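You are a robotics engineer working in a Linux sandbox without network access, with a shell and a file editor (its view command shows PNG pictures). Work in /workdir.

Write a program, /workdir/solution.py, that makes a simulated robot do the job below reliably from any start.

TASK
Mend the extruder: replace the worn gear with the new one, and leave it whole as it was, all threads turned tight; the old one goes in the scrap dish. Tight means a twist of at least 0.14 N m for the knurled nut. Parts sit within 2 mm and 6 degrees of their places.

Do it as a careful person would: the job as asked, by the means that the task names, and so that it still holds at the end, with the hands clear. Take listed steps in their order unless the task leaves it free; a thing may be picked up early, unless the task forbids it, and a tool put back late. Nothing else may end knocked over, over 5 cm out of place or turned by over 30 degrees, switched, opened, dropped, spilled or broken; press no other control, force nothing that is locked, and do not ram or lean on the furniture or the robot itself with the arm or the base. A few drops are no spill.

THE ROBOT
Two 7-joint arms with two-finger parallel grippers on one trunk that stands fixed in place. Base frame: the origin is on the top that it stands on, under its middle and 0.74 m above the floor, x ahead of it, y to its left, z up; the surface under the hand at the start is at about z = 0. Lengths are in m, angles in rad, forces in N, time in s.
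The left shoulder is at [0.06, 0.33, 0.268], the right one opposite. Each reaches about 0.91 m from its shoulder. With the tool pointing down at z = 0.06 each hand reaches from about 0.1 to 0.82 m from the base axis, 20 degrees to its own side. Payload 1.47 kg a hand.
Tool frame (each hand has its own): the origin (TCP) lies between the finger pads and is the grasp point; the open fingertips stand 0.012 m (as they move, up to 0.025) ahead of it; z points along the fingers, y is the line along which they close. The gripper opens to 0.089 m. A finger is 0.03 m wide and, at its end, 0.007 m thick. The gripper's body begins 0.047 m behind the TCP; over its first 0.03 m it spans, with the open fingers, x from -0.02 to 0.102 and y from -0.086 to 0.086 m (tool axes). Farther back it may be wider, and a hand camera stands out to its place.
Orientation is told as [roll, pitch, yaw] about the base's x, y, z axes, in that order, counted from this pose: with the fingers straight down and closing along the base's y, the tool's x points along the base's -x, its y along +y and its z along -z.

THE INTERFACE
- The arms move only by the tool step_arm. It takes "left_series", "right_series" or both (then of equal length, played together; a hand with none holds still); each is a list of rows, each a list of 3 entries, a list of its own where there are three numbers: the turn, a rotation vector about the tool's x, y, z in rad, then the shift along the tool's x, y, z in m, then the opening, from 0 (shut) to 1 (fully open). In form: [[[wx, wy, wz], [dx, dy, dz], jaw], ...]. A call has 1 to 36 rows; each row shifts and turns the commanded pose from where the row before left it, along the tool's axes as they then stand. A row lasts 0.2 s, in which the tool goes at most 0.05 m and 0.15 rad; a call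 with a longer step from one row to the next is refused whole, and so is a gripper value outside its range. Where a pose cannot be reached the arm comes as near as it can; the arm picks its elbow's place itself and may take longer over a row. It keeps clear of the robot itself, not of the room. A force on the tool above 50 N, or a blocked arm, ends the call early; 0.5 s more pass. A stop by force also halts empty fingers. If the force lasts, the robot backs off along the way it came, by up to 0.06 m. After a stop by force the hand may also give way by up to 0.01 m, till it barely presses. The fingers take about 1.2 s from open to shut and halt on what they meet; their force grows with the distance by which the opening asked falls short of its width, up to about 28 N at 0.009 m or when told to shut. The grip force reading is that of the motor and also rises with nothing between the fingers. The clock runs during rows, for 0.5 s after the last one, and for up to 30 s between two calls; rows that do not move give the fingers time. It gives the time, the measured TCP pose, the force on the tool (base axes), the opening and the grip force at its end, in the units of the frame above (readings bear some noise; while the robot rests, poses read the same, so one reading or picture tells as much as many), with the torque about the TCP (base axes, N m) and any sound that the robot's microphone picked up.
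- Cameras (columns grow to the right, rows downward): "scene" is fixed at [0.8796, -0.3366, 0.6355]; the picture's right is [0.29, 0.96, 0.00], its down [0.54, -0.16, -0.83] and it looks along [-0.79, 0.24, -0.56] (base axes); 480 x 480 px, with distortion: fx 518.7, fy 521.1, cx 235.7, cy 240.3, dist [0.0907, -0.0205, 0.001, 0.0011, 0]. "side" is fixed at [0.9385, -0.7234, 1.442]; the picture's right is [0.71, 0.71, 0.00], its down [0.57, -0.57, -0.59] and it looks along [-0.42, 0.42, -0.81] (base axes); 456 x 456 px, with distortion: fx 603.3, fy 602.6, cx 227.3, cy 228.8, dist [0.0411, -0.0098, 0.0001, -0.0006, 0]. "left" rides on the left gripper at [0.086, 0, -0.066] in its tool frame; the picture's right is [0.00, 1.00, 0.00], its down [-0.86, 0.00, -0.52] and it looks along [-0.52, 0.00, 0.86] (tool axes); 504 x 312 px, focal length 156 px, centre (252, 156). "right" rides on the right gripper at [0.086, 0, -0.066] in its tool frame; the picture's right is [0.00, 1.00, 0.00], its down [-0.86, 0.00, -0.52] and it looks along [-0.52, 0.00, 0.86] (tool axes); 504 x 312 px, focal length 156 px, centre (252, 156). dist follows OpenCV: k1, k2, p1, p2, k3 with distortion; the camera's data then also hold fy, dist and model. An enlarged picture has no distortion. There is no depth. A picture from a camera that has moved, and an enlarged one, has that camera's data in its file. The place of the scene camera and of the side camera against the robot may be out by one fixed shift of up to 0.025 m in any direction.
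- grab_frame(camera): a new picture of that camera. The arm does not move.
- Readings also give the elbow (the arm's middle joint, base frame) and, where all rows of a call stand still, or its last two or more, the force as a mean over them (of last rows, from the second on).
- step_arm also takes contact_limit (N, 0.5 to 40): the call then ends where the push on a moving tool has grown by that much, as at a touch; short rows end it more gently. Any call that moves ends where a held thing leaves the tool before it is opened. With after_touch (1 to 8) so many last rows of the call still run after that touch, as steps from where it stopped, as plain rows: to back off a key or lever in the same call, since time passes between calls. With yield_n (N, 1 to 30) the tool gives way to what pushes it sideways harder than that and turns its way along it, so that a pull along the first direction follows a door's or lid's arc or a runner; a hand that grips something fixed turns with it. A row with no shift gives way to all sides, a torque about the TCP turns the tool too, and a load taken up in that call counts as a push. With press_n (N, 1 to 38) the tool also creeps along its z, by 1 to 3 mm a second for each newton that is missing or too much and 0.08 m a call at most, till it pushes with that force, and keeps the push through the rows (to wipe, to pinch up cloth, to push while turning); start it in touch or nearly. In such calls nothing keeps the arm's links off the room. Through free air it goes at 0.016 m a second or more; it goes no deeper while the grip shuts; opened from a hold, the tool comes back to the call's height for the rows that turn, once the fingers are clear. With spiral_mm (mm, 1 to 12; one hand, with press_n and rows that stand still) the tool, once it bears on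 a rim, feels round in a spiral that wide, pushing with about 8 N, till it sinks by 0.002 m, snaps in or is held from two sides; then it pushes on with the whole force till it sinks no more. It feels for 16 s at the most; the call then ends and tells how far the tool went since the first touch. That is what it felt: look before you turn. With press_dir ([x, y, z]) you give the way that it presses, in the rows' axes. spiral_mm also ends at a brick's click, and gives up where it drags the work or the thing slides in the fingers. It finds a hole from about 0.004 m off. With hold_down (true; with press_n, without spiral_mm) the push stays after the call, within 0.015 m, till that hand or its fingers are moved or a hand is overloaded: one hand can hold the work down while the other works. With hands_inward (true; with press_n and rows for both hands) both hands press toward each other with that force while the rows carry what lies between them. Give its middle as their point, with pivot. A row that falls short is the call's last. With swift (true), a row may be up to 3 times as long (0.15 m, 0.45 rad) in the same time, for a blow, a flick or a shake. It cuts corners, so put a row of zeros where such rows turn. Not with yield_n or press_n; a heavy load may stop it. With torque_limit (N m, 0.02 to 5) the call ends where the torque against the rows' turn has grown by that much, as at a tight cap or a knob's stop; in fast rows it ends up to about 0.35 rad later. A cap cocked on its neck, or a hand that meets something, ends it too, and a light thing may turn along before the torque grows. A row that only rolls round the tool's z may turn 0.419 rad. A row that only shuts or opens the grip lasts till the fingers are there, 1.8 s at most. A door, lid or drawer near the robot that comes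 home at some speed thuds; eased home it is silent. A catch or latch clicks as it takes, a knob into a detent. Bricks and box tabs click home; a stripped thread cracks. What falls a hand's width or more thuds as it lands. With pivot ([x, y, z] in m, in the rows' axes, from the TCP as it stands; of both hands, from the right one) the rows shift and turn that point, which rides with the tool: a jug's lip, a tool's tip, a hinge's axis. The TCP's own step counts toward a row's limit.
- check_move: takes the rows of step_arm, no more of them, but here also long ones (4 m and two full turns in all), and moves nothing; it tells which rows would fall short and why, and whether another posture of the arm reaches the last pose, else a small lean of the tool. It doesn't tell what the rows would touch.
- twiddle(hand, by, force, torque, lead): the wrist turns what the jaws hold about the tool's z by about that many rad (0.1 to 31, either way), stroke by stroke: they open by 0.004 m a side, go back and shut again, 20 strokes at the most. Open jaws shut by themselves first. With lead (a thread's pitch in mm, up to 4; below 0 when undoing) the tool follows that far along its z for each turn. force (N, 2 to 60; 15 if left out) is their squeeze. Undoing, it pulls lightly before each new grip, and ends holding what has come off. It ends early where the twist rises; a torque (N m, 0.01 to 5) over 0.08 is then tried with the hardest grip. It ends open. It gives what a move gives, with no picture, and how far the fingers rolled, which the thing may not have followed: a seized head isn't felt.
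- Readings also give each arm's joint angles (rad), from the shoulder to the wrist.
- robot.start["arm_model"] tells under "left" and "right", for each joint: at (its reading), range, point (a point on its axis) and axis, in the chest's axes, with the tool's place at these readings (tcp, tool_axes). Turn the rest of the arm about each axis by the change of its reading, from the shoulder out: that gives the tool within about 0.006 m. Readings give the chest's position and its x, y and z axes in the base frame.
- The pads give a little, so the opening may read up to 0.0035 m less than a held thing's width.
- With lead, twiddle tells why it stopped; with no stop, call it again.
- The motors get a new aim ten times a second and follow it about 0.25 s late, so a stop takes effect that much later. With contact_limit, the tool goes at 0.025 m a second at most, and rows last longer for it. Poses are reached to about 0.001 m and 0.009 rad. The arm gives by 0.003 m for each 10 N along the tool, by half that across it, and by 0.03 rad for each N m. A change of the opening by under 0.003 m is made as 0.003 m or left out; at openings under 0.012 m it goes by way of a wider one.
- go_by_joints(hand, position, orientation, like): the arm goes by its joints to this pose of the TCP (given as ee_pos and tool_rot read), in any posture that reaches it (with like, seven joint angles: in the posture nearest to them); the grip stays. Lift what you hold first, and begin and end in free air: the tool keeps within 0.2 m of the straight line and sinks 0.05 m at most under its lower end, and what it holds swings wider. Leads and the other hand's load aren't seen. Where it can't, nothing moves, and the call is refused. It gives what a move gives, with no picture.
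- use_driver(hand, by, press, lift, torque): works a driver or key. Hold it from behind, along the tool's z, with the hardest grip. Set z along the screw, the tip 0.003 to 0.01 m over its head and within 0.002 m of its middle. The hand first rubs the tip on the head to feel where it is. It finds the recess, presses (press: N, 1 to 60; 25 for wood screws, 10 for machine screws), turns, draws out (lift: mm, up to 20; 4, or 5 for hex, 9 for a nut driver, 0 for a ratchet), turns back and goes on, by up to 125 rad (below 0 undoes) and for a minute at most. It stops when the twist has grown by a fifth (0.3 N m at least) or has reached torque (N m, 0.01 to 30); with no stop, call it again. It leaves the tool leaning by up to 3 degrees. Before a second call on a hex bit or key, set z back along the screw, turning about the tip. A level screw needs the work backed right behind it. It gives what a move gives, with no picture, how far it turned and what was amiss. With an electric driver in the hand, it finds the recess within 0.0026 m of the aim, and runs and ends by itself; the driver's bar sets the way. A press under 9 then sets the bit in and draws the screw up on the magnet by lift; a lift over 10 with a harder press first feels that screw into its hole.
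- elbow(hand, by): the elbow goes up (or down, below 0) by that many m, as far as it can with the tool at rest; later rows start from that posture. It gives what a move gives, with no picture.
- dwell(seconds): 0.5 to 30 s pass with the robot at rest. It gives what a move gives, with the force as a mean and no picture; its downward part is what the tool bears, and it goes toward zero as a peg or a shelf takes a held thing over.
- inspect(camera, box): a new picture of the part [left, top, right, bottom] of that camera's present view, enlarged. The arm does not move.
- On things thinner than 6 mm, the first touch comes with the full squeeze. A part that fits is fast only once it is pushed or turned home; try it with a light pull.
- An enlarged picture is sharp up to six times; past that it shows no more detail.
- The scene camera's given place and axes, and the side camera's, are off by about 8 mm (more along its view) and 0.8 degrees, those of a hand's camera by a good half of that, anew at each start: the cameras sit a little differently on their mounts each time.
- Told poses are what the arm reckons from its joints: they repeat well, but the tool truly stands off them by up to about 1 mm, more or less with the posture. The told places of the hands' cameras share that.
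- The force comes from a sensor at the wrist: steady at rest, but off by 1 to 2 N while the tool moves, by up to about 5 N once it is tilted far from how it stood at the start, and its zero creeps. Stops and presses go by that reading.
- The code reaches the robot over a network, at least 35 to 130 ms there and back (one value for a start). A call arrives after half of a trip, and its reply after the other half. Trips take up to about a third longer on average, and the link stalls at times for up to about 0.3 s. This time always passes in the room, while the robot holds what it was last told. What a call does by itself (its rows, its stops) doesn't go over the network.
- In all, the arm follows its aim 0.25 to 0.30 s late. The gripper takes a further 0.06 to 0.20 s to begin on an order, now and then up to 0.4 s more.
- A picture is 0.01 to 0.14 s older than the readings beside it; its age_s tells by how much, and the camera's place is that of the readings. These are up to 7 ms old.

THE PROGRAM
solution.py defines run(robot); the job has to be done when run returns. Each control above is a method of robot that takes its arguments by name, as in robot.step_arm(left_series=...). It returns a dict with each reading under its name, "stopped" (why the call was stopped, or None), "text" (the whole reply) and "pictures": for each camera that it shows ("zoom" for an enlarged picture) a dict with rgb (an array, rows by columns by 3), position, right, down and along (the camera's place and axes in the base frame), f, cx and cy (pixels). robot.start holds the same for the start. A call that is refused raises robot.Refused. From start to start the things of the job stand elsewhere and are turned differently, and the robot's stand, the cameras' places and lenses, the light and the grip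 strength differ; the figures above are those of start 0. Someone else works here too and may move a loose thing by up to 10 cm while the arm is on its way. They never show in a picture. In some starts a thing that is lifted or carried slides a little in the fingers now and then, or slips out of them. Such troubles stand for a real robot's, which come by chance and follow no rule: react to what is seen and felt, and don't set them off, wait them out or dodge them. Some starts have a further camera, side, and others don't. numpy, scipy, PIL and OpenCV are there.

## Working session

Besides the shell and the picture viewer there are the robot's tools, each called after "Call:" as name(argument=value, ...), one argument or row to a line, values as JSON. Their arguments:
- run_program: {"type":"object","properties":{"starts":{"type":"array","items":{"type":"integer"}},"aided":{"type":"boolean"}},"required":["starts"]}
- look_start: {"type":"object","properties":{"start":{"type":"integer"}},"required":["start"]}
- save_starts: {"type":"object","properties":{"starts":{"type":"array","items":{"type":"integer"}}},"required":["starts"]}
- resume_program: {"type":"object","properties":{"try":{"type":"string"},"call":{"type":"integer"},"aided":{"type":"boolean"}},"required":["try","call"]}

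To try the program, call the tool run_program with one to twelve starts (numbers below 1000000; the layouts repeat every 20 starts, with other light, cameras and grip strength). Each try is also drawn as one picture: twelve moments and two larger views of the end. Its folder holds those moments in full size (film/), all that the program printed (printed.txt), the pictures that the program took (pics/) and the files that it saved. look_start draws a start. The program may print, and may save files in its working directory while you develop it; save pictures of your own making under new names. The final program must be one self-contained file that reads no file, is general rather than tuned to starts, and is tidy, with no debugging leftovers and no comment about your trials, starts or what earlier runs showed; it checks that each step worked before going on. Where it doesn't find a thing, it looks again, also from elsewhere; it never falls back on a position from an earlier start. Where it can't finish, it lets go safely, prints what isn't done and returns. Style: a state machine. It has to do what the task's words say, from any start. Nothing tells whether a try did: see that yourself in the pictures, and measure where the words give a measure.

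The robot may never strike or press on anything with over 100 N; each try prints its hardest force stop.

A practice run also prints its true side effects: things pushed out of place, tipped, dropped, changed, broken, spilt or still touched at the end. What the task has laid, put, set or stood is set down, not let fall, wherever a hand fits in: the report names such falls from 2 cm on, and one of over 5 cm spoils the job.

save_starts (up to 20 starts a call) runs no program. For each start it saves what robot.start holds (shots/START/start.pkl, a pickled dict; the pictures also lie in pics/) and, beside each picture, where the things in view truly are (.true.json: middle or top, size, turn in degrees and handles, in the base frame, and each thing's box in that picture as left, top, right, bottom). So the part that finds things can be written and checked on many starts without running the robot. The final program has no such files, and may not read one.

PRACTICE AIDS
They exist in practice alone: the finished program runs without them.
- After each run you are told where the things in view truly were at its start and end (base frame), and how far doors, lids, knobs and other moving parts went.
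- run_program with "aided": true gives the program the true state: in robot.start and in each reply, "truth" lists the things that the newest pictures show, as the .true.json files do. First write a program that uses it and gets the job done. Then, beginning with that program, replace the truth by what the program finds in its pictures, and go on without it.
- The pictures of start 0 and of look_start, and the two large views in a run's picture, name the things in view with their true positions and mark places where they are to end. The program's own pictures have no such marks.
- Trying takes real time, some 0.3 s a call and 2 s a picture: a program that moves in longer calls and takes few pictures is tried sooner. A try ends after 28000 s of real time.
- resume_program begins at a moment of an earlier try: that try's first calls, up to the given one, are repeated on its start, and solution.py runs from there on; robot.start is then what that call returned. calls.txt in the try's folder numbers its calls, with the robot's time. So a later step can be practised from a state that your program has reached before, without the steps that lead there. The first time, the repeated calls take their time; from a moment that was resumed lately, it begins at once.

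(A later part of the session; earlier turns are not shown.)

```bash
cd /workdir && cat src/d_hand.py src/e_find.py
```

```text
# ---------------------------------------------------------------- the hand

FLIP = pose(R=np.diag([-1.0, 1.0, -1.0]))
CAMERA = pose((0.0863, 0, -0.0655), R=rotvec(Y * -0.5443) @ rotvec(UP * TURN / 4))
FULL_OPENING, FINGER_CORNER = 0.0887, np.array([0.015, 0, 0.0245])
HAND_LENGTH, WRIST_LIMIT = 0.25, 2.45


class Trouble(Exception):
    """A step has not worked; the text says what was seen or felt."""


class Lost(Exception):
    """A thing has been looked for everywhere in vain."""


def pointing_down(at, yaw, pitch=0.0):
    return pose(at, R=rotvec(UP * yaw) @ rotvec(Y * pitch)) @ FLIP


def raised(T, by):
    return pose(UP * by) @ T


def clearance(tool, opening, points):
    """How far the pads, the fingers, their links and the body with the camera keep off the points."""
    x, y, z = apply(inverse(tool), points).T[:, :, None]
    middle_x, half_x, half_y, front = np.array([(0, 0.016, opening / 2 + 0.009, 0.026),
                                                (0, 0.016, opening / 2 + 0.017, 0.008),
                                                (0, 0.022, opening / 2 + 0.04, -0.012),
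                                                (0.05, 0.072, 0.086, -0.045)]).T
    return np.maximum(np.maximum(abs(x - middle_x) - half_x, abs(y) - half_y), z - front).min()


def steps_through(poses):
    steps = [inverse(a) @ b for a, b in zip(poses, poses[1:])]
    return [(turn_of(step), place(step)) for step in steps]


class Hand:
    def __init__(self, robot, side):
        self.robot, self.side = robot, side
        self.sign = 1 if side == 'left' else -1
        self.shoulder, self.other_shoulder = (np.array([0.06, y * self.sign, 0.268]) for y in (0.33, -0.33))
        self.mount = np.eye(4)
        self.read(robot.start)
        self.lens = self.look()
        self.opening = min(self.width, FULL_OPENING)

    def read(self, reply):
        def reading(name):
            return np.array(reply[f'{self.side}_{name}'], float)
        self.tool = pose(reading('ee_pos'), R=Rotation.from_euler('xyz', reading('tool_rot')).as_matrix()) @ FLIP
        self.force, self.torque = reading('contact_force'), reading('wrist_torque')
        self.width = float(reading('grip_width'))
        self.joints = reading('joint angles')
        self.wrist = self.joints[6] * self.sign
        self.stopped = reply.get('stopped')
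        return reply

    def series(self, steps):
        jaw = self.opening / FULL_OPENING
        return {f'{self.side}_series': [[list(map(float, turn)), list(map(float, shift)), jaw] for turn, shift in steps]}

    def play(self, steps, **options):
        """Plays (turn, shift) steps and tells whether all ran. Only a call with a limit may end early."""
        for first in range(0, len(steps), 36):
            self.read(self.robot.step_arm(**self.series(steps[first:first + 36]), **options))
            if self.stopped and not options:
                raise Trouble(self.stopped)
            if self.stopped:
                return False
        return True

    def follow(self, poses, **options):
        return self.play(steps_through(poses), **options)

    def move(self, goal, step=0.04, **options):
        """Goes straight to a pose that is near in its turn."""
        shift, turn = place(goal) - place(self.tool), turn_of(goal @ inverse(self.tool))
        count = int(max(length(shift) / step, length(turn) / 0.14)) + 1
        return self.follow([nudged(self.tool, np.r_[shift, turn] * i / count) for i in range(count + 1)], **options)

    def is_at(self, goal):
        return length(place(goal) - place(self.tool)) < 4 * MM and length(turn_of(goal @ inverse(self.tool))) < 0.06

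    def rise(self, by, step=0.04, **options):
        return self.move(raised(self.tool, by), step, **options)

    def bearing(self, at):
        return np.arctan2(at[..., 1] - self.shoulder[1], at[..., 0] - self.shoulder[0])

    def wrist_for(self, at, yaw):
        """About how the wrist stands when the hand is at that place with that yaw."""
        return wrap(yaw - self.bearing(at) - np.pi)

    def yaw_for(self, at, wrist):
        return self.bearing(at) + np.pi + wrist

    def travel(self, goal):
        """Goes to a pose in an arc about the shoulder, turning the way round that the wrist allows."""
        def polar(T, wrist):
            at = place(T)
            lean = turn_of(inverse(pointing_down(ZERO, self.yaw_for(at, wrist))) @ T)
            return np.r_[self.bearing(at), length(flat(at - self.shoulder)), at[2], wrist, lean]

        def tool(bearing, reach, z, wrist, *lean):
            at = flat(self.shoulder) + reach * radial(bearing) + UP * z
            return pointing_down(at, self.yaw_for(at, wrist)) @ pose(R=rotvec(lean))
        now = self.wrist + wrap(self.wrist_for(place(self.tool), heading(self.tool)) - self.wrist)
        a, b = polar(self.tool, now), polar(goal, self.wrist_for(place(goal), heading(goal)))
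        bearing, reach, z, wrist, *lean = b - a
        far, turn = length([bearing * max(a[1], b[1]), reach, z]), abs(bearing + wrist) + length(lean)
        self.follow([tool(*way) for way in np.linspace(a, b, int(max(far / 0.04, turn / 0.14)) + 2)])

    def spin(self, by, lead=0.0, step=0.41, **options):
        """Rolls about the tool's axis, anticlockwise from above, and rises by lead with each turn."""
        count = int(abs(by) / step) + 1
        return self.play([(-UP * by / count, -UP * lead * by / count / TURN)] * count, **options)

    def could_play(self, steps):
        return 'fall short' not in self.robot.check_move(**self.series(steps))['text']

    def free_turn(self, wrist):
        """The roll toward that angle of the wrist, as far as the rest of the robot leaves room for it."""
        for by in (wrist - self.wrist) * np.linspace(1, 0.15, 7):
            if self.could_play([(-UP * (by + 0.15 * np.sign(by)) / 6, ZERO)] * 6):
                return by
        return 0.0

    def unwind(self):
        """Takes the arm back to its usual posture, high over the table, if its shoulder has wound up."""
        if abs(self.joints[2]) < 1.4:
            return False
        self.rise(0.28 - self.tool[2, 3])
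        usual = self.joints * (1, 0, 0, 1, 0, 1, 1) + np.eye(7)[0] * self.joints[2]
        orientation = Rotation.from_matrix((self.tool @ FLIP)[:3, :3]).as_euler('xyz')
        with suppress(self.robot.Refused):
            self.read(self.robot.go_by_joints(hand=self.side, position=place(self.tool).tolist(),
                                              orientation=orientation.tolist(), like=usual.tolist()))
        return True

    def grip(self, opening):
        self.opening = opening
        self.play([(ZERO, ZERO)])

    def look(self, points=None):
        """A picture, enlarged on the points if there are any. The camera's place also tells the tool's."""
        if points is None:
            picture = self.robot.grab_frame(camera=self.side)['pictures'][self.side]
        else:
            seen = apply(inverse(self.tool @ CAMERA @ self.mount), points)
            size = self.lens.size
            uv = size / 2 + self.lens.f * seen[:, :2] / np.maximum(seen[:, 2:], MM)
            half = np.clip((np.ptp(uv, axis=0) / size).max(), 1 / 6, 1) * size / 2
            middle = np.clip((uv.min(0) + uv.max(0)) / 2, half, size - half)
            window = [int(round(x)) for x in np.r_[middle - half, middle + half]]
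            picture = self.robot.inspect(camera=self.side, box=window)['pictures']['zoom']
        view = View(picture, self.mount)
        self.tool = view.told @ inverse(CAMERA)
        return view

    def ease_to(self, goal):
        """A small move that always ends from the same side, so that the joints' play repeats."""
        self.follow([self.tool, pose(np.array([1.5, 1.5, 2]) * MM) @ goal, goal])

    def twiddle(self, **options):
        self.read(self.robot.twiddle(hand=self.side, **options))
        self.opening = self.width
        return self.stopped or ''


def around(T, half, below=0.0, above=0.0):
    """The corners of a box round a part."""
    return apply(T, [(x, y, z) for x in (-half[0], half[0]) for y in (-half[1], half[1]) for z in (-below, above)])


# ---------------------------------------------------------------- finding parts in pictures

Kind = namedtuple('Kind', 'edges rough turns step half height width above opening wheel')
NUT = Kind(NUT_SHAPE.edges, NUT_SHAPE.rough, NUT_SHAPE.turns, 0.5 * MM, np.array([11, 11]) * MM,
           NUT_HEIGHT, width=22 * MM, above=15 * MM, opening=34 * MM, wheel=NUT_SHAPE)
GEAR = Kind(GEAR_SHAPE.edges, GEAR_SHAPE.rough, GEAR_SHAPE.turns, 0.5 * MM, np.array([18, 18]) * MM,
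            GEAR_HEIGHT, width=34.3 * MM, above=18 * MM, opening=46 * MM, wheel=GEAR_SHAPE)
COVER = Kind(cover_edges, cover_edges, np.arange(-3, 4) * 0.03, MM, COVER_HALF,
             COVER_HEIGHT, width=46 * MM, above=17 * MM, opening=60 * MM, wheel=None)
FRAME = Kind(frame_edges, frame_edges, np.arange(-3, 4) * 0.03, MM, np.array([53, 23]) * MM,
             83.7 * MM, width=None, above=None, opening=None, wheel=None)

SEEN, CLEARLY_SEEN = 0.58, 0.75
FREE = np.array([5 * MM] * 3 + [0.2] * 3)
STANDING = np.array([5 * MM, 5 * MM, 0, 0, 0, 0.2])
DISH_SIZE, DISH_RIM = 75 * MM, 25 * MM
LEANING = np.radians(38)
TILTS = ((np.pi, 1), (LEANING, 12), (0.33, 6), (1.1, 18), (np.pi / 2, 24), (2.04, 18), (2.45, 12), (2.8, 6))


def middle(kind, T):
    """The middle of a nut's or gear's disc, or of another part's top."""
    return apply(T, -UP * kind.wheel.thickness / 2) if kind.wheel else place(T)


def foot(kind, T):
    """The point under the part's middle at the height of its lowest point."""
    return flat(middle(kind, T)) + UP * (apply(T, kind.wheel.hull)[:, 2].min() if kind.wheel else T[2, 3] - kind.height)


def crown(kind, T):
    return flat(middle(kind, T)) + UP * (apply(T, kind.wheel.hull)[:, 2].max() if kind.wheel else T[2, 3])


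def standing(kind, T, at):
    """The pose shifted so that the part rests on that point."""
    return pose(at - foot(kind, T)) @ T


def rests(kind, at, tilts=TILTS):
    """The ways in which a part can lie at that point; tilts are angles, each with its number of directions."""
    if kind.wheel:
        turns = [ZERO, *np.concatenate([ring(0, angle, count)[0] for angle, count in tilts])]
    else:
        turns = np.outer(np.arange(0, TURN if kind is FRAME else np.pi, 0.15), UP)
    return [standing(kind, pose(R=rotvec(turn)), at) for turn in turns]


def has_fallen(T):
    return tilt(T) > LEANING + 0.2


def pin_down(view, kind, guess, span=2 * MM, depth=4 * MM, leans=(ZERO,), play=FREE):
    """The part's exact pose, from a guess that is good to within span."""
    guesses = [nudged(guess, np.r_[0, 0, 0, lean]) @ pose(yaw=turn) for lean in leans for turn in kind.turns]
    shifts = grid((view.axes[:, 0], span, kind.step), (view.axes[:, 1], span, kind.step),
                  (unit(place(guess) - view.eye), depth, 4 * kind.step))
    if not play[2]:
        shifts = grid((X, span, kind.step), (Y, span, kind.step))
    return best(refine([view], kind.edges, fit.pose, play, reaches=(3, 2, 1.5))
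                for fit in search([view], kind.edges, guesses, shifts, kind.step))


def detect(view, kind, guesses, span, depth=4 * MM):
    """The part's exact pose, from rough guesses at how and where it lies, the likeliest first."""
    step = 1.5 * MM
    shifts = grid((X, span, step), (Y, span, step))
    rough = search([view], kind.rough, guesses, shifts, step, keep=4)
    plain = search([view], kind.rough, guesses[:1], shifts, step, keep=2) if len(guesses) > 1 else []
    fit = best(pin_down(view, kind, guess.pose, depth=depth) for guess in rough + plain)
    if fit.quality < CLEARLY_SEEN:
        leans = grid((X, 0.12, 0.12), (Y, 0.12, 0.12))
        fit = best([fit] + [pin_down(view, kind, guess.pose, 1.5 * MM, depth, leans) for guess in rough[:2]])
    return fit


def either_way_up(view, kind, fit):
    """The better of a nut's or gear's fit and the one with its hub on the disc's other face."""
    if not kind.wheel:
        return fit
    other = pin_down(view, kind, fit.pose @ pose(-UP * kind.wheel.thickness, R=rotvec(X * np.pi)), MM, 0)
    return other if other.quality > fit.quality + 0.02 else fit


def triangulate(views, kind, at):
    """The pose of a nut or gear that lies any way up at about that point; one of the views may miss it."""
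    step, fits = 1.5 * MM, []
    shifts = grid((X, 0.015, step), (Y, 0.015, step), (UP, 9 * MM, 3 * MM)) + UP * 9 * MM
    for tilts in TILTS:
        for guess in search(views, kind.rough, rests(kind, at, [tilts]), shifts, step, keep=2):
            T = best(refine(views, kind.edges, guess.pose @ pose(yaw=turn), FREE) for turn in kind.turns).pose
            fits.append(Fit(np.median([pin_down(view, kind, T).quality for view in views]), T))
    return best(fits)


def lumps(view, near, radius):
    """The places round a point where edges crowd within that radius and hardly any lie about it."""
    step = 2 * MM
    cells = (grid((X, 0.1, step), (Y, 0.1, step)) + near).reshape(101, 101, 3)
    out = length(cells[20:-20, 20:-20] - near) / radius
    inner, outer = out < 1.1, (out > 1.5) & (out < 2.1)
    busy = length(sample(view.flow(1), view.project(cells)))
    score = cv2.filter2D(busy, -1, inner / inner.sum() - 1.5 * outer / outer.sum())
    peaks = (score == ndimage.maximum_filter(score, 15)) & (score > 0.33)
    return cells[peaks][np.argsort(-score[peaks])]


def colour_masks(view):
    """Where the picture is the cover's red, the dish's green and the board's blue."""
    rgb = cv2.GaussianBlur(view.rgb, (0, 0), 0.8) + 8
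    greyish = rgb[(rgb.max(2) < 1.35 * rgb.min(2)) & (rgb.min(2) > 50) & (rgb.max(2) < 250)]
    cast = np.median(greyish / greyish.mean(1, keepdims=True), axis=0) if len(greyish) else 1
    r, g, b = np.moveaxis(rgb / cast, 2, 0)
    return {'red': (r > 1.6 * g) & (g - b < 0.2 * (r - g)),
            'green': (g > 1.18 * r) & (g > 1.18 * b),
            'blue': (b > 1.25 * r) & (b > 1.08 * g)}


def patch(view, colour, z, size):
    """The patch of that colour, at height z, that is most like a rectangle of that size."""
    fits = [Fit(0, None)]
    mask = colour_masks(view)[colour].astype(np.uint8)
    for contour in cv2.findContours(mask, cv2.RETR_EXTERNAL, cv2.CHAIN_APPROX_NONE)[0]:
        if len(contour) < 12:
            continue
        centre, sides, angle = cv2.minAreaRect(view.onto(contour[:, 0], z)[:, :2].astype(np.float32))
        ratios = (np.sort(sides)[::-1] + MM) / size
        if np.hypot(*centre) < 0.75 and centre[0] > 0.05:
            yaw = np.radians(angle + 90 * (sides[1] > sides[0]))
            fits.append(Fit(np.minimum(ratios, 1 / ratios).prod(), pose((*centre, z), yaw)))
    return best(fits)


def is_warm(view, kind, T):
    """Whether the part's top is red or tan rather than white or grey."""
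    points = apply(T, ring(-UP * 3 * MM, 0.75 * kind.half[1], 24)[0])
    r, _, b = np.median(sample(view.rgb, view.project(points)[None])[0], axis=0)
    return r > 1.4 * b


def calibrate(views, fits):
    """The camera's mount and the cover's pose that explain all views, with the misfit left in pixels."""
    mount, T = np.eye(4), fits[0].pose
    matches = [view.match(cover_edges, fit.pose, 1.5) for view, fit in zip(views, fits)]
    for tolerance in (100, 100, 10, 2, 1, 1):
        rows = []
        for m in matches:
            m.view.correct(mount)
            misfit, slope, points = m.misfit(T)
            axes, eye = m.view.axes, m.view.eye
            rows.append((np.c_[slope, np.cross(points - place(T), slope),
                               -slope @ axes, -np.cross(points - eye, slope) @ axes], misfit))
        slopes, misfit = join(*rows)
        step = solve(slopes, misfit, tolerance, 1.0)
        T, mount = nudged(T, step[:6]), mount @ nudged(np.eye(4), step[6:])
    return mount, T, max(np.median(abs(misfit)) for _, misfit in rows)
```

```bash
cd /workdir && cat src/f_cell.py
```

```text
# ---------------------------------------------------------------- looking for, taking and placing things

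CLEAR = 0.145
NEAREST, FARTHEST = 0.36, 0.67
CELL = 5 * MM
SEATED = 1.5 * MM
LEANED_IN, LAID_BACK = -0.2, 1.2
AIMS = [ZERO, ZERO, *ring(0, 0.8 * MM, 6)[0], *ring(0, 1.7 * MM, 10)[0]]


class Thing:
    def __init__(self, name, kind, warm=None, seen=SEEN):
        self.name, self.kind, self.warm, self.seen = name, kind, warm, seen
        self.pose = None
        self.yaw = None
        self.bad_yaws = []
        self.strayed = self.raked = False


class Bench:
    """The working hand with what it knows about the things on the table."""

    def __init__(self, hand, extruder, board, dish):
        self.hand, self.board, self.dish = hand, board, dish
        self.frame = Thing('extruder', FRAME, seen=0.45)
        self.cover = Thing('cover', COVER, warm=True)
        self.nuts = [Thing('nut', NUT), Thing('nut', NUT)]
        self.old_gear, self.new_gear = Thing('worn gear', GEAR, warm=True), Thing('new gear', GEAR, warm=False)
        self.frame.pose = extruder
        self.table = 0.0
        self.room = None
        self.bad_spots = []
        self.held = self.grip = None

    # ---- moving

    def go(self, goal):
        """Up, across and, feeling for obstacles, down."""
        hand = self.hand
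        if hand.tool[2, 3] < CLEAR - 5 * MM:
            hand.rise(CLEAR - hand.tool[2, 3])
        over = raised(goal, max(0, CLEAR - goal[2, 3]))
        hand.travel(over)
        if hand.unwind():
            hand.travel(over)
        if not hand.is_at(over):
            hand.move(pose(place(over), R=hand.tool[:3, :3]))
            hand.travel(pose(place(hand.tool), R=over[:3, :3]))
            hand.travel(over)
        if goal[2, 3] < CLEAR - MM:
            if not hand.is_at(over):
                raise Trouble('the hand cannot reach the place')
            if not hand.move(goal, 0.01, contact_limit=6):
                raise Trouble('the hand met something on its way down')

    def within_reach(self, at):
        """The nearest place that suits the arm; close in and high up, its elbow would stand out behind."""
        out, nearest = flat(at - self.hand.shoulder), NEAREST + 0.4 * np.clip(at[2] - CLEAR, 0, 0.08)
        at = at + unit(out) * (np.clip(length(out), nearest, FARTHEST) - length(out))
        for post, distance in ((self.hand.other_shoulder, 0.26), (ZERO, 0.2)):
            at = at + unit(flat(at - post)) * max(0, distance - length(flat(at - post)))
        return at

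    def beyond_reach(self, at):
        return length(self.within_reach(at) - at)

    def hover(self, at, height, wrist=0.0):
        at = self.within_reach(flat(at) + UP * height)
        self.go(pointing_down(at, self.hand.yaw_for(at, wrist)))

    def obstacles(self, but):
        """Points on top of all that the hand must keep off."""
        frame = [box(np.array([x, y]) * MM, z * MM, 6 * MM)[0]
                 for x, y, z in ((53, 23, -21), (43, 27, -62), (60, 43, -75))]
        frame += [ring(np.array([-16.4, 0, -9.5]) * MM, 6 * MM, 6)[0], np.outer((-1, 1), X * STUD_X) + UP * STUD_TOP]
        robot = [ring(UP * 0.03, 0.075, 24)[0], ring(UP, 0.05, 24)[0], ring(self.hand.other_shoulder, 0.12, 48)[0]]
        points = [apply(self.frame.pose, np.concatenate(frame)), *robot]
        if self.dish is not None:
            points.append(apply(self.dish, box((DISH_SIZE / 2,) * 2, 5 * MM, 4 * MM)[0]))
        for thing in self.things(but):
            points.append(apply(thing.pose, box(thing.kind.half, 0, 5 * MM)[0]))
        return np.concatenate(points)

    def things(self, but):
        return [thing for thing in (self.cover, self.old_gear, self.new_gear, *self.nuts)
                if thing is not but and thing.pose is not None]

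    def leeway(self, tool, opening, points):
        """How far the hand keeps off the points, and its wrist inside the arm's reach."""
        wrist = apply(tool, -UP * HAND_LENGTH)
        return min(clearance(tool, opening, points), FARTHEST + 0.03 - length(flat(wrist - self.hand.shoulder)),
                   length(flat(wrist - self.hand.other_shoulder)) - 0.24)

    def easiest(self, thing, tools, opening=None, axis=UP):
        """Of these tool poses, the one with most room and least strain whose fingers close across the axis."""
        points = self.obstacles(thing)

        def merit(tool):
            yaw = heading(tool)
            wrist = abs(self.hand.wrist_for(place(tool), yaw))
            return (min(self.leeway(tool, opening or thing.kind.opening, points), 0.012) / MM
                    - 0.5 * wrist - 100 * (wrist > WRIST_LIMIT) - 100 * abs(tool[:3, 1] @ axis)
                    + 30 * min(tool[2, 0], 0) - (0 if thing.yaw is None else abs(wrap(yaw - thing.yaw)))
                    - 8 * sum(abs(wrap(yaw - bad, np.pi)) < 0.7 for bad in thing.bad_yaws))
        return max(tools, key=merit)

    def grasp_for(self, thing):
        """The hand leans with a leaning thing, but only so far."""
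        turns, lean = (0, np.pi) if thing.kind is COVER else np.arange(36) * TURN / 36, tilt(thing.pose)
        T = righted(thing.pose, lean if lean < 0.04 else max(0, lean - 0.25))
        grasps = [T @ pose(UP * thing.kind.above, turn) @ FLIP for turn in turns]
        return self.easiest(thing, grasps, axis=thing.pose[:3, 2] if lean > 0.25 else UP)

    # ---- looking

    def look_at(self, kind, T, margin):
        return self.hand.look(around(T, kind.half + margin, min(kind.height, 0.03), 5 * MM))

    def accept(self, thing, view, fit):
        """Takes the fit for the thing's pose if it is good and is not another thing's."""
        on_side = abs(fit.pose[2, 2]) < 0.5
        if fit.quality < thing.seen - 0.13 * on_side or thing.warm not in (None, is_warm(view, thing.kind, fit.pose)):
            return False
        if thing.kind is NUT and any(other.kind is NUT and length(place(other.pose) - place(fit.pose)) < 0.015
                                     for other in self.things(thing)):
            return False
        turned = thing.kind is COVER and fit.pose[:3, 0] @ thing.pose[:3, 0] < 0
        thing.pose = fit.pose @ pose(yaw=np.pi * turned)
        return True

    def see(self, thing, span=0.012):
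        """Looks from where the hand is whether the thing lies about where it was."""
        kind, view = thing.kind, self.look_at(thing.kind, thing.pose, span)
        if kind is FRAME:
            return self.accept(thing, view, pin_down(view, FRAME, thing.pose, span, play=STANDING))
        fit = pin_down(view, kind, thing.pose, 3 * MM)
        if fit.quality < CLEARLY_SEEN:
            level = pose(place(thing.pose), heading(thing.pose))
            fit = best([fit, detect(view, kind, [level, thing.pose][:1 + (tilt(thing.pose) > 0.1)], span)])
        return self.accept(thing, view, either_way_up(view, kind, fit) if thing.strayed else fit)

    def study(self, thing, near):
        """Looks from three sides for a nut or gear that may lie any way up with its foot at about that place."""
        kind, at, views = thing.kind, flat(near) + UP * max(self.table, near[2] - 0.012), []
        for wrist in np.array([2, 0, -2]) * np.copysign(1, self.hand.wrist):
            self.hover(at, CLEAR, wrist)
            views.append(self.hand.look(around(pose(at), kind.half + 0.02, 0, kind.width)))
        return self.accept(thing, views[1], triangulate(views, kind, at))

    def search_round(self, thing, station):
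        """Takes an enlarged look at whatever resembles the thing round that point of the table."""
        kind, step = thing.kind, 2 * MM
        view = self.hand.look(around(pose(station), (0.09, 0.09)))
        heights = [0.0] if kind is FRAME else [3 * MM]
        if kind is not FRAME and length(flat(station - place(self.frame.pose))) < 0.12:
            heights += [0.06, 0.08]
        likely = TILTS[:2 if kind is GEAR else 1]
        guesses = [T for z in heights for T in rests(kind, view.onto(view.project(station), self.table + z), likely)]
        tried, doubtful = [], []
        for guess in search([view], kind.rough, guesses, grid((X, 0.08, step), (Y, 0.08, step)), step, keep=20):
            at = foot(kind, guess.pose)
            if guess.quality > 0.3 and len(tried) < 5 and all(length(at - other) > 0.015 for other in tried):
                tried.append(at)
                close = self.look_at(kind, guess.pose, 0.012)
                fit = either_way_up(close, kind, detect(close, kind, rests(kind, at), 9 * MM, 0.012))
                if not has_fallen(fit.pose) and self.accept(thing, close, fit):
                    return True
                if fit.quality > 0.38:
                    doubtful.append(foot(kind, fit.pose))
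        if not kind.wheel:
            return False
        doubtful += [at - UP * kind.half[0] for at in lumps(view, station + UP * kind.half[0], kind.half[0])]
        strange = [at for at in doubtful if all(length(at - place(other.pose)) > 0.03 for other in self.things(thing))]
        return any(self.study(thing, at) for at in strange[:3])

    def hunt(self, thing, near):
        """Searches the table outward from a point, from one side and then from two others."""
        stations = grid((X, 0.4, 0.12), (Y, 0.6, 0.12)) + flat(near) + UP * self.table
        stations = [at for at in stations[np.argsort(length(stations - near), kind='stable')]
                    if 0.03 < at[0] < 0.58 and self.beyond_reach(at) < 0.16]
        for wrist, count in ((0, 9), (2, 9), (-2, None), (0, None)):
            for station in stations[:count]:
                self.hover(station, 0.2, wrist)
                if self.search_round(thing, station):
                    return
        raise Lost(f'the {thing.name} is nowhere to be seen')

    def see_from_above(self, thing):
        if has_fallen(thing.pose):
            return self.study(thing, foot(thing.kind, thing.pose))
        self.go(pointing_down(flat(place(thing.pose)) + UP * CLEAR, heading(self.grasp_for(thing))))
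        return self.see(thing)

    def find(self, thing):
        """Ends with the thing the right way up and its pose freshly seen."""
        if thing.pose is None:
            self.hunt(thing, place(self.board))
        for _ in range(6):
            before = middle(thing.kind, thing.pose)
            if not self.see_from_above(thing):
                self.hunt(thing, before)
                if length(middle(thing.kind, thing.pose) - before) > 6 * MM:
                    thing.strayed, thing.bad_yaws = True, []
                    if not has_fallen(thing.pose):
                        continue
            if not has_fallen(thing.pose):
                return
            self.tip(thing)
        raise Trouble(f'the {thing.name} is not clearly seen standing')

    def find_frame(self):
        """Measures the opened extruder, with the camera well ahead of whatever the hand holds."""
        for turn in (0, np.pi / 2, -np.pi / 2):
            yaw = self.along_frame() + turn
            self.go(pointing_down(flat(place(self.frame.pose)) + UP * CLEAR, yaw) @ pose(-0.06 * X))
            if self.see(self.frame, 6 * MM):
                return
        self.hunt(self.frame, place(self.frame.pose))
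        raise Trouble('the extruder has been moved')

    def along_frame(self):
        yaws = heading(self.frame.pose) + np.array([0, np.pi])
        return yaws[abs(self.hand.wrist_for(place(self.frame.pose), yaws)).argmin()]

    def find_colour(self, colour, z, size, near):
        """Brings the camera straight over a coloured thing and measures it from there."""
        def over(height, wrist):
            return apply(pointing_down(flat(near) + UP * height, self.hand.yaw_for(near, wrist)), -0.06 * X)
        wrists = sorted((0, 1.5, 2.3, -1.5), key=lambda wrist: self.beyond_reach(over(0.16, wrist)))
        for height, wrist in product((0.16, 0.28), wrists):
            for _ in range(3):
                self.hover(over(height, wrist), height, wrist)
                fit = patch(self.hand.look(), colour, z, size)
                if fit.quality < 0.3:
                    break
                moved, near = length(flat(place(fit.pose) - near)), place(fit.pose)
                if moved < 0.035:
                    fit = patch(self.hand.look(around(fit.pose, (0.07, 0.07))), colour, z, size)
                    if fit.quality > 0.75:
                        return fit.pose
                    break
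        raise Trouble(f'no {colour} thing of the right size is to be seen')

    def map_table(self):
        """Notes for each cell of the table how far it is from the nearest thing or edge."""
        cells = (grid((X, 0.3, CELL), (Y, 0.5, CELL)) + (0.3, 0, self.table)).reshape(121, 201, 3)
        bare = np.zeros(cells.shape[:2], bool)
        for wrist in (-1.6, 0, 1.6):
            self.hover(place(self.frame.pose), 0.24, wrist)
            view = self.hand.look()
            tone = np.log(sample(cv2.GaussianBlur(view.rgb, (0, 0), 1), view.project(cells)) + 8)
            grey = (np.ptp(tone, axis=2) < 0.35) & (tone.min(2) > np.log(50))
            tone -= np.median(tone[grey], axis=0)
            smooth = length(np.dstack(np.gradient(tone.mean(2)))) < 0.06
            bare |= smooth & (np.ptp(tone, axis=2) < 0.1) & (abs(tone.mean(2)) < 0.6)
        room = ndimage.distance_transform_edt(np.pad(bare, 1))[1:-1, 1:-1] * CELL
        areas = ndimage.label(room > 0.02)[0]
        beside = areas[(length(flat(cells - place(self.frame.pose))) < 0.11) & (cells[..., 0] < self.frame.pose[0, 3])]
        self.room = cells, room * np.isin(areas, beside[beside > 0])

    def room_for(self, thing):
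        """The table's cells, and how far each is from anything but that thing."""
        if self.room is None:
            self.map_table()
        cells, room = self.room
        for other in self.things(thing):
            room = np.minimum(room, length(flat(cells - place(other.pose))) - length(other.kind.half))
        for spot in self.bad_spots:
            room = np.minimum(room, length(flat(cells - spot)))
        return cells, room

    def room_at(self, thing, points):
        cells, room = self.room_for(thing)
        return ndimage.map_coordinates(room, np.moveaxis(points - cells[0, 0], -1, 0)[:2] / CELL, order=0)

    def free_spot(self, thing):
        """A bare place near the extruder with room for the thing and the fingers."""
        cells, room = self.room_for(thing)
        away, reach = length(flat(cells - place(self.frame.pose))), length(flat(cells - self.hand.shoulder))
        need = length(thing.kind.half) + 0.02
        cost = (abs(away - 0.115 - need) - 2 * np.minimum(room - need, 0.025) + 10 * np.maximum(need - room, 0)
                + 3 * np.maximum(abs(reach - 0.48) - 0.11, 0) + 3 * np.maximum(0.27 - cells[..., 0], 0))
        return cells.reshape(-1, 3)[cost.argmin()]

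    def free_lanes(self, thing):
        """Bare spots, the best first, each with a yaw at which the hand has room to lie back across the arm."""
        cells, room = self.room_for(thing)
        suits = (room > 0.035) & (length(flat(cells - self.hand.other_shoulder)) > 0.33)
        spots = cells[::3, ::3][suits[::3, ::3]]
        wrists = np.tile((-2.2, -1.9, -1.6, -1.3, 1.3, 1.6, 1.9, 2.2), len(spots))
        spots = spots.repeat(8, axis=0)
        yaws, out = self.hand.yaw_for(spots, wrists), flat(spots - self.hand.shoulder)
        lanes = spots + np.array([0, 0.05, 0.1, 0.15])[:, None, None] * radial(yaws)
        clear = KDTree(flat(self.obstacles(thing))).query(flat(spots + 0.24 * radial(yaws) - 0.04 * unit(out)))[0]
        spare = np.minimum(self.room_at(thing, lanes).min(0) - 0.05, clear - 0.11)
        cost = (-np.minimum(spare, 0.015) + 0.01 * abs(abs(wrists) - 1.5)
                + 0.02 * abs(length(out) - 0.45) + np.maximum(abs(length(out) - 0.48) - 0.11, 0))
        return [(spots[i], yaws[i]) for i in np.argsort(cost)[:60:6] if spare[i] > -0.02]

    def way_out(self, thing):
        """The shift that brings the thing farthest into the open; a long one has to end on the bare table."""
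        at, points = foot(thing.kind, thing.pose), self.obstacles(thing)
        ways = np.concatenate([ring(0, far, 24)[0] for far in (0.015, 0.04, 0.065)])
        walls = KDTree(flat(points[points[:, 2] > at[2] + 3 * MM]))
        gaps = walls.query(flat(at) + np.linspace(0, 1, 9)[:, None, None] * ways)[0]
        room, beyond = self.room_at(thing, at + ways), [self.beyond_reach(end) for end in at + ways]
        barred = (gaps.min(0) < np.minimum(gaps[0] - 3 * MM, 0.05)) | ((length(ways) > 0.02) & (room < 0.02))
        return ways[(np.minimum(gaps[-1], 0.07) + 2 * np.minimum(room, 0.04) - 3 * np.array(beyond) - barred).argmax()]

    # ---- handling

    def close_on(self, thing):
        self.hand.grip(0)
        if abs(self.hand.width - thing.kind.width) > 2.5 * MM:
            raise Trouble(f'the fingers closed to {self.hand.width / MM:.0f} mm, not on the {thing.name}')

    def approach(self, thing, grasp):
        hand = self.hand
        hand.grip(thing.kind.opening)
        self.go(grasp @ pose(-0.025 * UP))
        if not hand.move(grasp, 5 * MM, contact_limit=4) and length(place(hand.tool) - place(grasp)) > 1.5 * MM:
            raise Trouble(f'a finger met something beside the {thing.name}')

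    def surround(self, thing, grasp):
        """Brings the open fingers round the thing and centres them on it."""
        hand, before = self.hand, place(thing.pose)
        self.approach(thing, grasp)
        if not self.see(thing, 6 * MM) or has_fallen(thing.pose):
            raise Trouble(f'the {thing.name} does not stand between the fingers')
        grasp = pose(place(thing.pose) - before) @ grasp
        if length(place(grasp) - place(hand.tool)) > 0.7 * MM:
            hand.move(grasp, 2 * MM, contact_limit=4)

    def lift(self, thing):
        """Draws the gripped thing gently off whatever it sits on."""
        grip = inverse(self.hand.tool) @ thing.pose
        free = raised(self.hand.tool, 0.02)
        if not any(self.hand.move(free, 3 * MM, contact_limit=5) for _ in range(2)):
            raise Trouble(f'the {thing.name} does not come free')
        self.held, self.grip = thing, grip
        self.measure_grip()

    def rake_out(self, thing):
        """Drags the thing into the open under the shut fingertips."""
        hand, way, at = self.hand, self.way_out(thing), crown(thing.kind, thing.pose)
        touch = self.easiest(thing, [pointing_down(at, yaw, pitch) @ pose((x, 0, -FINGER_CORNER[2]))
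                                     for yaw in np.arange(24) * TURN / 24 for pitch in (0, 0.3, -0.3, 0.6)
                                     for x in (0, 0.01, -0.01)], opening=MM)
        hand.grip(0)
        self.go(raised(touch, 0.02))
        if not hand.move(raised(touch, -0.01), 2 * MM, contact_limit=2):
            down = (hand.tool[:3, :3].T @ -UP).tolist()
            hand.move(pose(way) @ hand.tool, 3 * MM, press_n=3, press_dir=down)
            thing.pose = pose(way) @ thing.pose
        hand.rise(0.03, 5 * MM)

    def take(self, thing, grasp, reach):
        """Grips and lifts the thing; a yaw of the hand that fails is shunned the next time."""
        awkward = bool(thing.bad_yaws) or self.leeway(grasp, thing.kind.opening, self.obstacles(thing)) < -2 * MM
        low = foot(thing.kind, thing.pose)[2] < self.table + 0.025
        thing.raked = thing.strayed and awkward and low and not thing.raked
        if thing.raked:
            self.rake_out(thing)
            raise Trouble(f'the {thing.name} lay hemmed in')
        thing.bad_yaws.append(heading(grasp))
        reach(thing, grasp)
        self.close_on(thing)
        thing.bad_yaws.clear()
        self.lift(thing)

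    def pick(self, thing):
        if self.held is not thing:
            self.find(thing)
            self.take(thing, self.grasp_for(thing), self.surround)

    def measure_grip(self):
        """Checks that the thing is still held, and sees how it lies between the fingers."""
        hand, thing = self.hand, self.held
        if hand.width < thing.kind.width - 4 * MM:
            raise Trouble(f'the {thing.name} has slipped out')
        view = self.look_at(thing.kind, hand.tool @ self.grip, 6 * MM)
        guess = hand.tool @ self.grip
        fit = pin_down(view, thing.kind, guess)
        if fit.quality < CLEARLY_SEEN - 0.1:
            leans = np.outer(np.arange(-5, 6) * 0.1, hand.tool[:3, 1])
            fit = best([fit, pin_down(view, thing.kind, guess, 7 * MM, 8 * MM, leans)])
        if fit.quality > SEEN:
            self.grip = inverse(hand.tool) @ fit.pose
        return fit.quality > SEEN

    def release(self, spare=None):
        thing, self.held = self.held, None
        thing.pose, thing.yaw = self.hand.tool @ self.grip, heading(self.hand.tool)
        self.hand.grip(thing.kind.opening if spare is None else thing.kind.width + spare)

    def tool_for(self, at, yaw):
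        """The tool's pose, with that yaw, that holds the thing level with the middle of its top at that place."""
        T = pointing_down(ZERO, yaw) @ self.grip
        return pose(at, R=righted(T, min(tilt(T), 0.45))[:3, :3]) @ inverse(self.grip)

    def set_down(self, spot, yaws, spare=None):
        """Lowers the held thing till it touches, and lets go."""
        hand, thing = self.hand, self.held
        at = spot + UP * thing.kind.height
        yaw = heading(self.easiest(thing, [self.tool_for(at, yaw) for yaw in yaws]))
        self.go(raised(self.tool_for(at, yaw), 0.035))
        self.measure_grip()
        goal = self.tool_for(at, yaw)
        for limit in (3, 6):
            if hand.move(raised(goal, -10 * MM), 3 * MM, contact_limit=limit):
                self.measure_grip()
                raise Trouble(f'nothing bears the {thing.name} there')
            if hand.tool[2, 3] < goal[2, 3] + 8 * MM:
                break
        else:
            self.room = None
            raise Trouble(f'the {thing.name} met something before it was down')
        self.release(spare)
        hand.rise(0.04, 0.01)

    def park(self, thing):
        """Stands the thing on a bare spot of the table."""
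        self.pick(thing)
        self.bad_spots.append(self.free_spot(thing))
        self.set_down(self.bad_spots[-1], heading(self.hand.tool) + np.arange(24) * TURN / 24)
        self.bad_spots.pop()
        if not self.see(thing) or tilt(thing.pose) > 0.15:
            raise Trouble(f'the {thing.name} does not stand where it was put')

    def tip(self, thing):
        """Gives a fallen nut or gear a quarter turn: takes it from above and sets it down with the hand laid back.

        One that can only be taken from the wrong side is set down as it is, where there is more room.
        """
        hand, kind, T = self.hand, thing.kind, thing.pose
        lanes, on_side = self.free_lanes(thing), T[2, 2] > -0.7
        if not lanes:
            raise Trouble(f'there is no room to turn the {thing.name} over')
        thing.yaw = np.arctan2(-T[1, 2], -T[0, 2])
        in_fingers = np.array([-7 if on_side else -5, 0, 18]) * MM
        grasp = self.easiest(thing, [pointing_down(middle(kind, T), yaw, LEANED_IN) @ pose(-in_fingers)
                                     for yaw in thing.yaw + np.arange(24) * TURN / 24], axis=T[:3, 2])
        grasp = raised(grasp, max(0, foot(kind, T)[2] + MM - apply(grasp, FINGER_CORNER)[2]))
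        self.take(thing, grasp, self.approach)
        plans = [] if on_side and grasp[:3, 0] @ T[:3, 2] < 0 else [(*lane, LAID_BACK) for lane in lanes]
        for spot, yaw, pitch in plans + [(*lanes[0], LEANED_IN)]:
            down = standing(kind, pointing_down(ZERO, yaw, pitch) @ self.grip, spot) @ inverse(self.grip)
            upright, laid = (pointing_down(flat(place(down)) + UP * CLEAR, yaw, angle) for angle in (0, pitch))
            self.go(upright)
            if hand.could_play(steps_through([hand.tool, laid, down])):
                break
        hand.move(laid)
        hand.move(raised(down, 0.012), 0.01, contact_limit=6)
        hand.move(raised(down, -2 * MM), 2 * MM, contact_limit=3)
        self.release(6 * MM)
        hand.rise(0.03, 5 * MM)
        hand.move(laid)
        hand.move(upright)
        thing.pose = standing(kind, thing.pose if abs(thing.pose[2, 2]) < 0.7 else pose(), spot)

    def aim(self, at, yaw):
        """Brings the middle of the held thing's top to that place, as the camera sees it."""
        for _ in range(3):
            self.hand.ease_to(self.tool_for(at, yaw))
            self.measure_grip()
            if length(flat(at - place(self.hand.tool @ self.grip))) < 0.45 * MM:
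                return

    def height_over(self, at):
        return (self.hand.tool @ self.grip)[2, 3] - at[2]

    def thread_on(self, seat, yaw, rim, holds=None):
        """Feels for the pin or stud. The thing rides at height rim over its seat till it drops on, or holds."""
        hand, thing = self.hand, self.held
        self.go(self.tool_for(seat + UP * (rim + 4 * MM), yaw))
        for offset in AIMS:
            self.aim(seat + offset + UP * (rim + 1.5 * MM), yaw)
            hand.rise(rim - 4 * MM - self.height_over(seat), MM, contact_limit=3)
            if holds() if holds else self.height_over(seat) < rim - 2 * MM:
                return
            hand.rise(rim + 3 * MM - self.height_over(seat), 2 * MM)
        raise Trouble(f'the {thing.name} does not find its way on')

    def push_home(self, seat, wiggle=0.0):
        """Slides the threaded thing down on to its seat, giving way to what pushes it aside."""
        hand = self.hand
        for attempt, limit in enumerate((4, 5, 6, 8, 8, 10)):
            hand.rise(-2 * MM - self.height_over(seat), 2 * MM, contact_limit=limit)
            if self.height_over(seat) < SEATED:
                return
            hand.move(pose(flat(hand.force) * 0.2 * MM) @ hand.tool @ pose(yaw=wiggle * (-1) ** (attempt // 2)))
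        raise Trouble(f'the {self.held.name} sticks {self.height_over(seat) / MM:.0f} mm over its seat')

    def recover(self):
        """Gets the hand out of trouble and up into free air, with what it still holds."""
        hand = self.hand
        if self.held is not None and hand.width < self.held.kind.width - 4 * MM:
            self.held.strayed = True
            self.release()
        if self.held is None:
            hand.grip(min(max(hand.opening, hand.width + 8 * MM), FULL_OPENING))
        if hand.tool[2, 3] < CLEAR and not hand.rise(CLEAR - hand.tool[2, 3], 5 * MM, contact_limit=8):
            if self.held is not None and hand.tool[2, 3] < CLEAR - 0.02:
                self.release()
            hand.rise(CLEAR - hand.tool[2, 3], 5 * MM, contact_limit=15)
```

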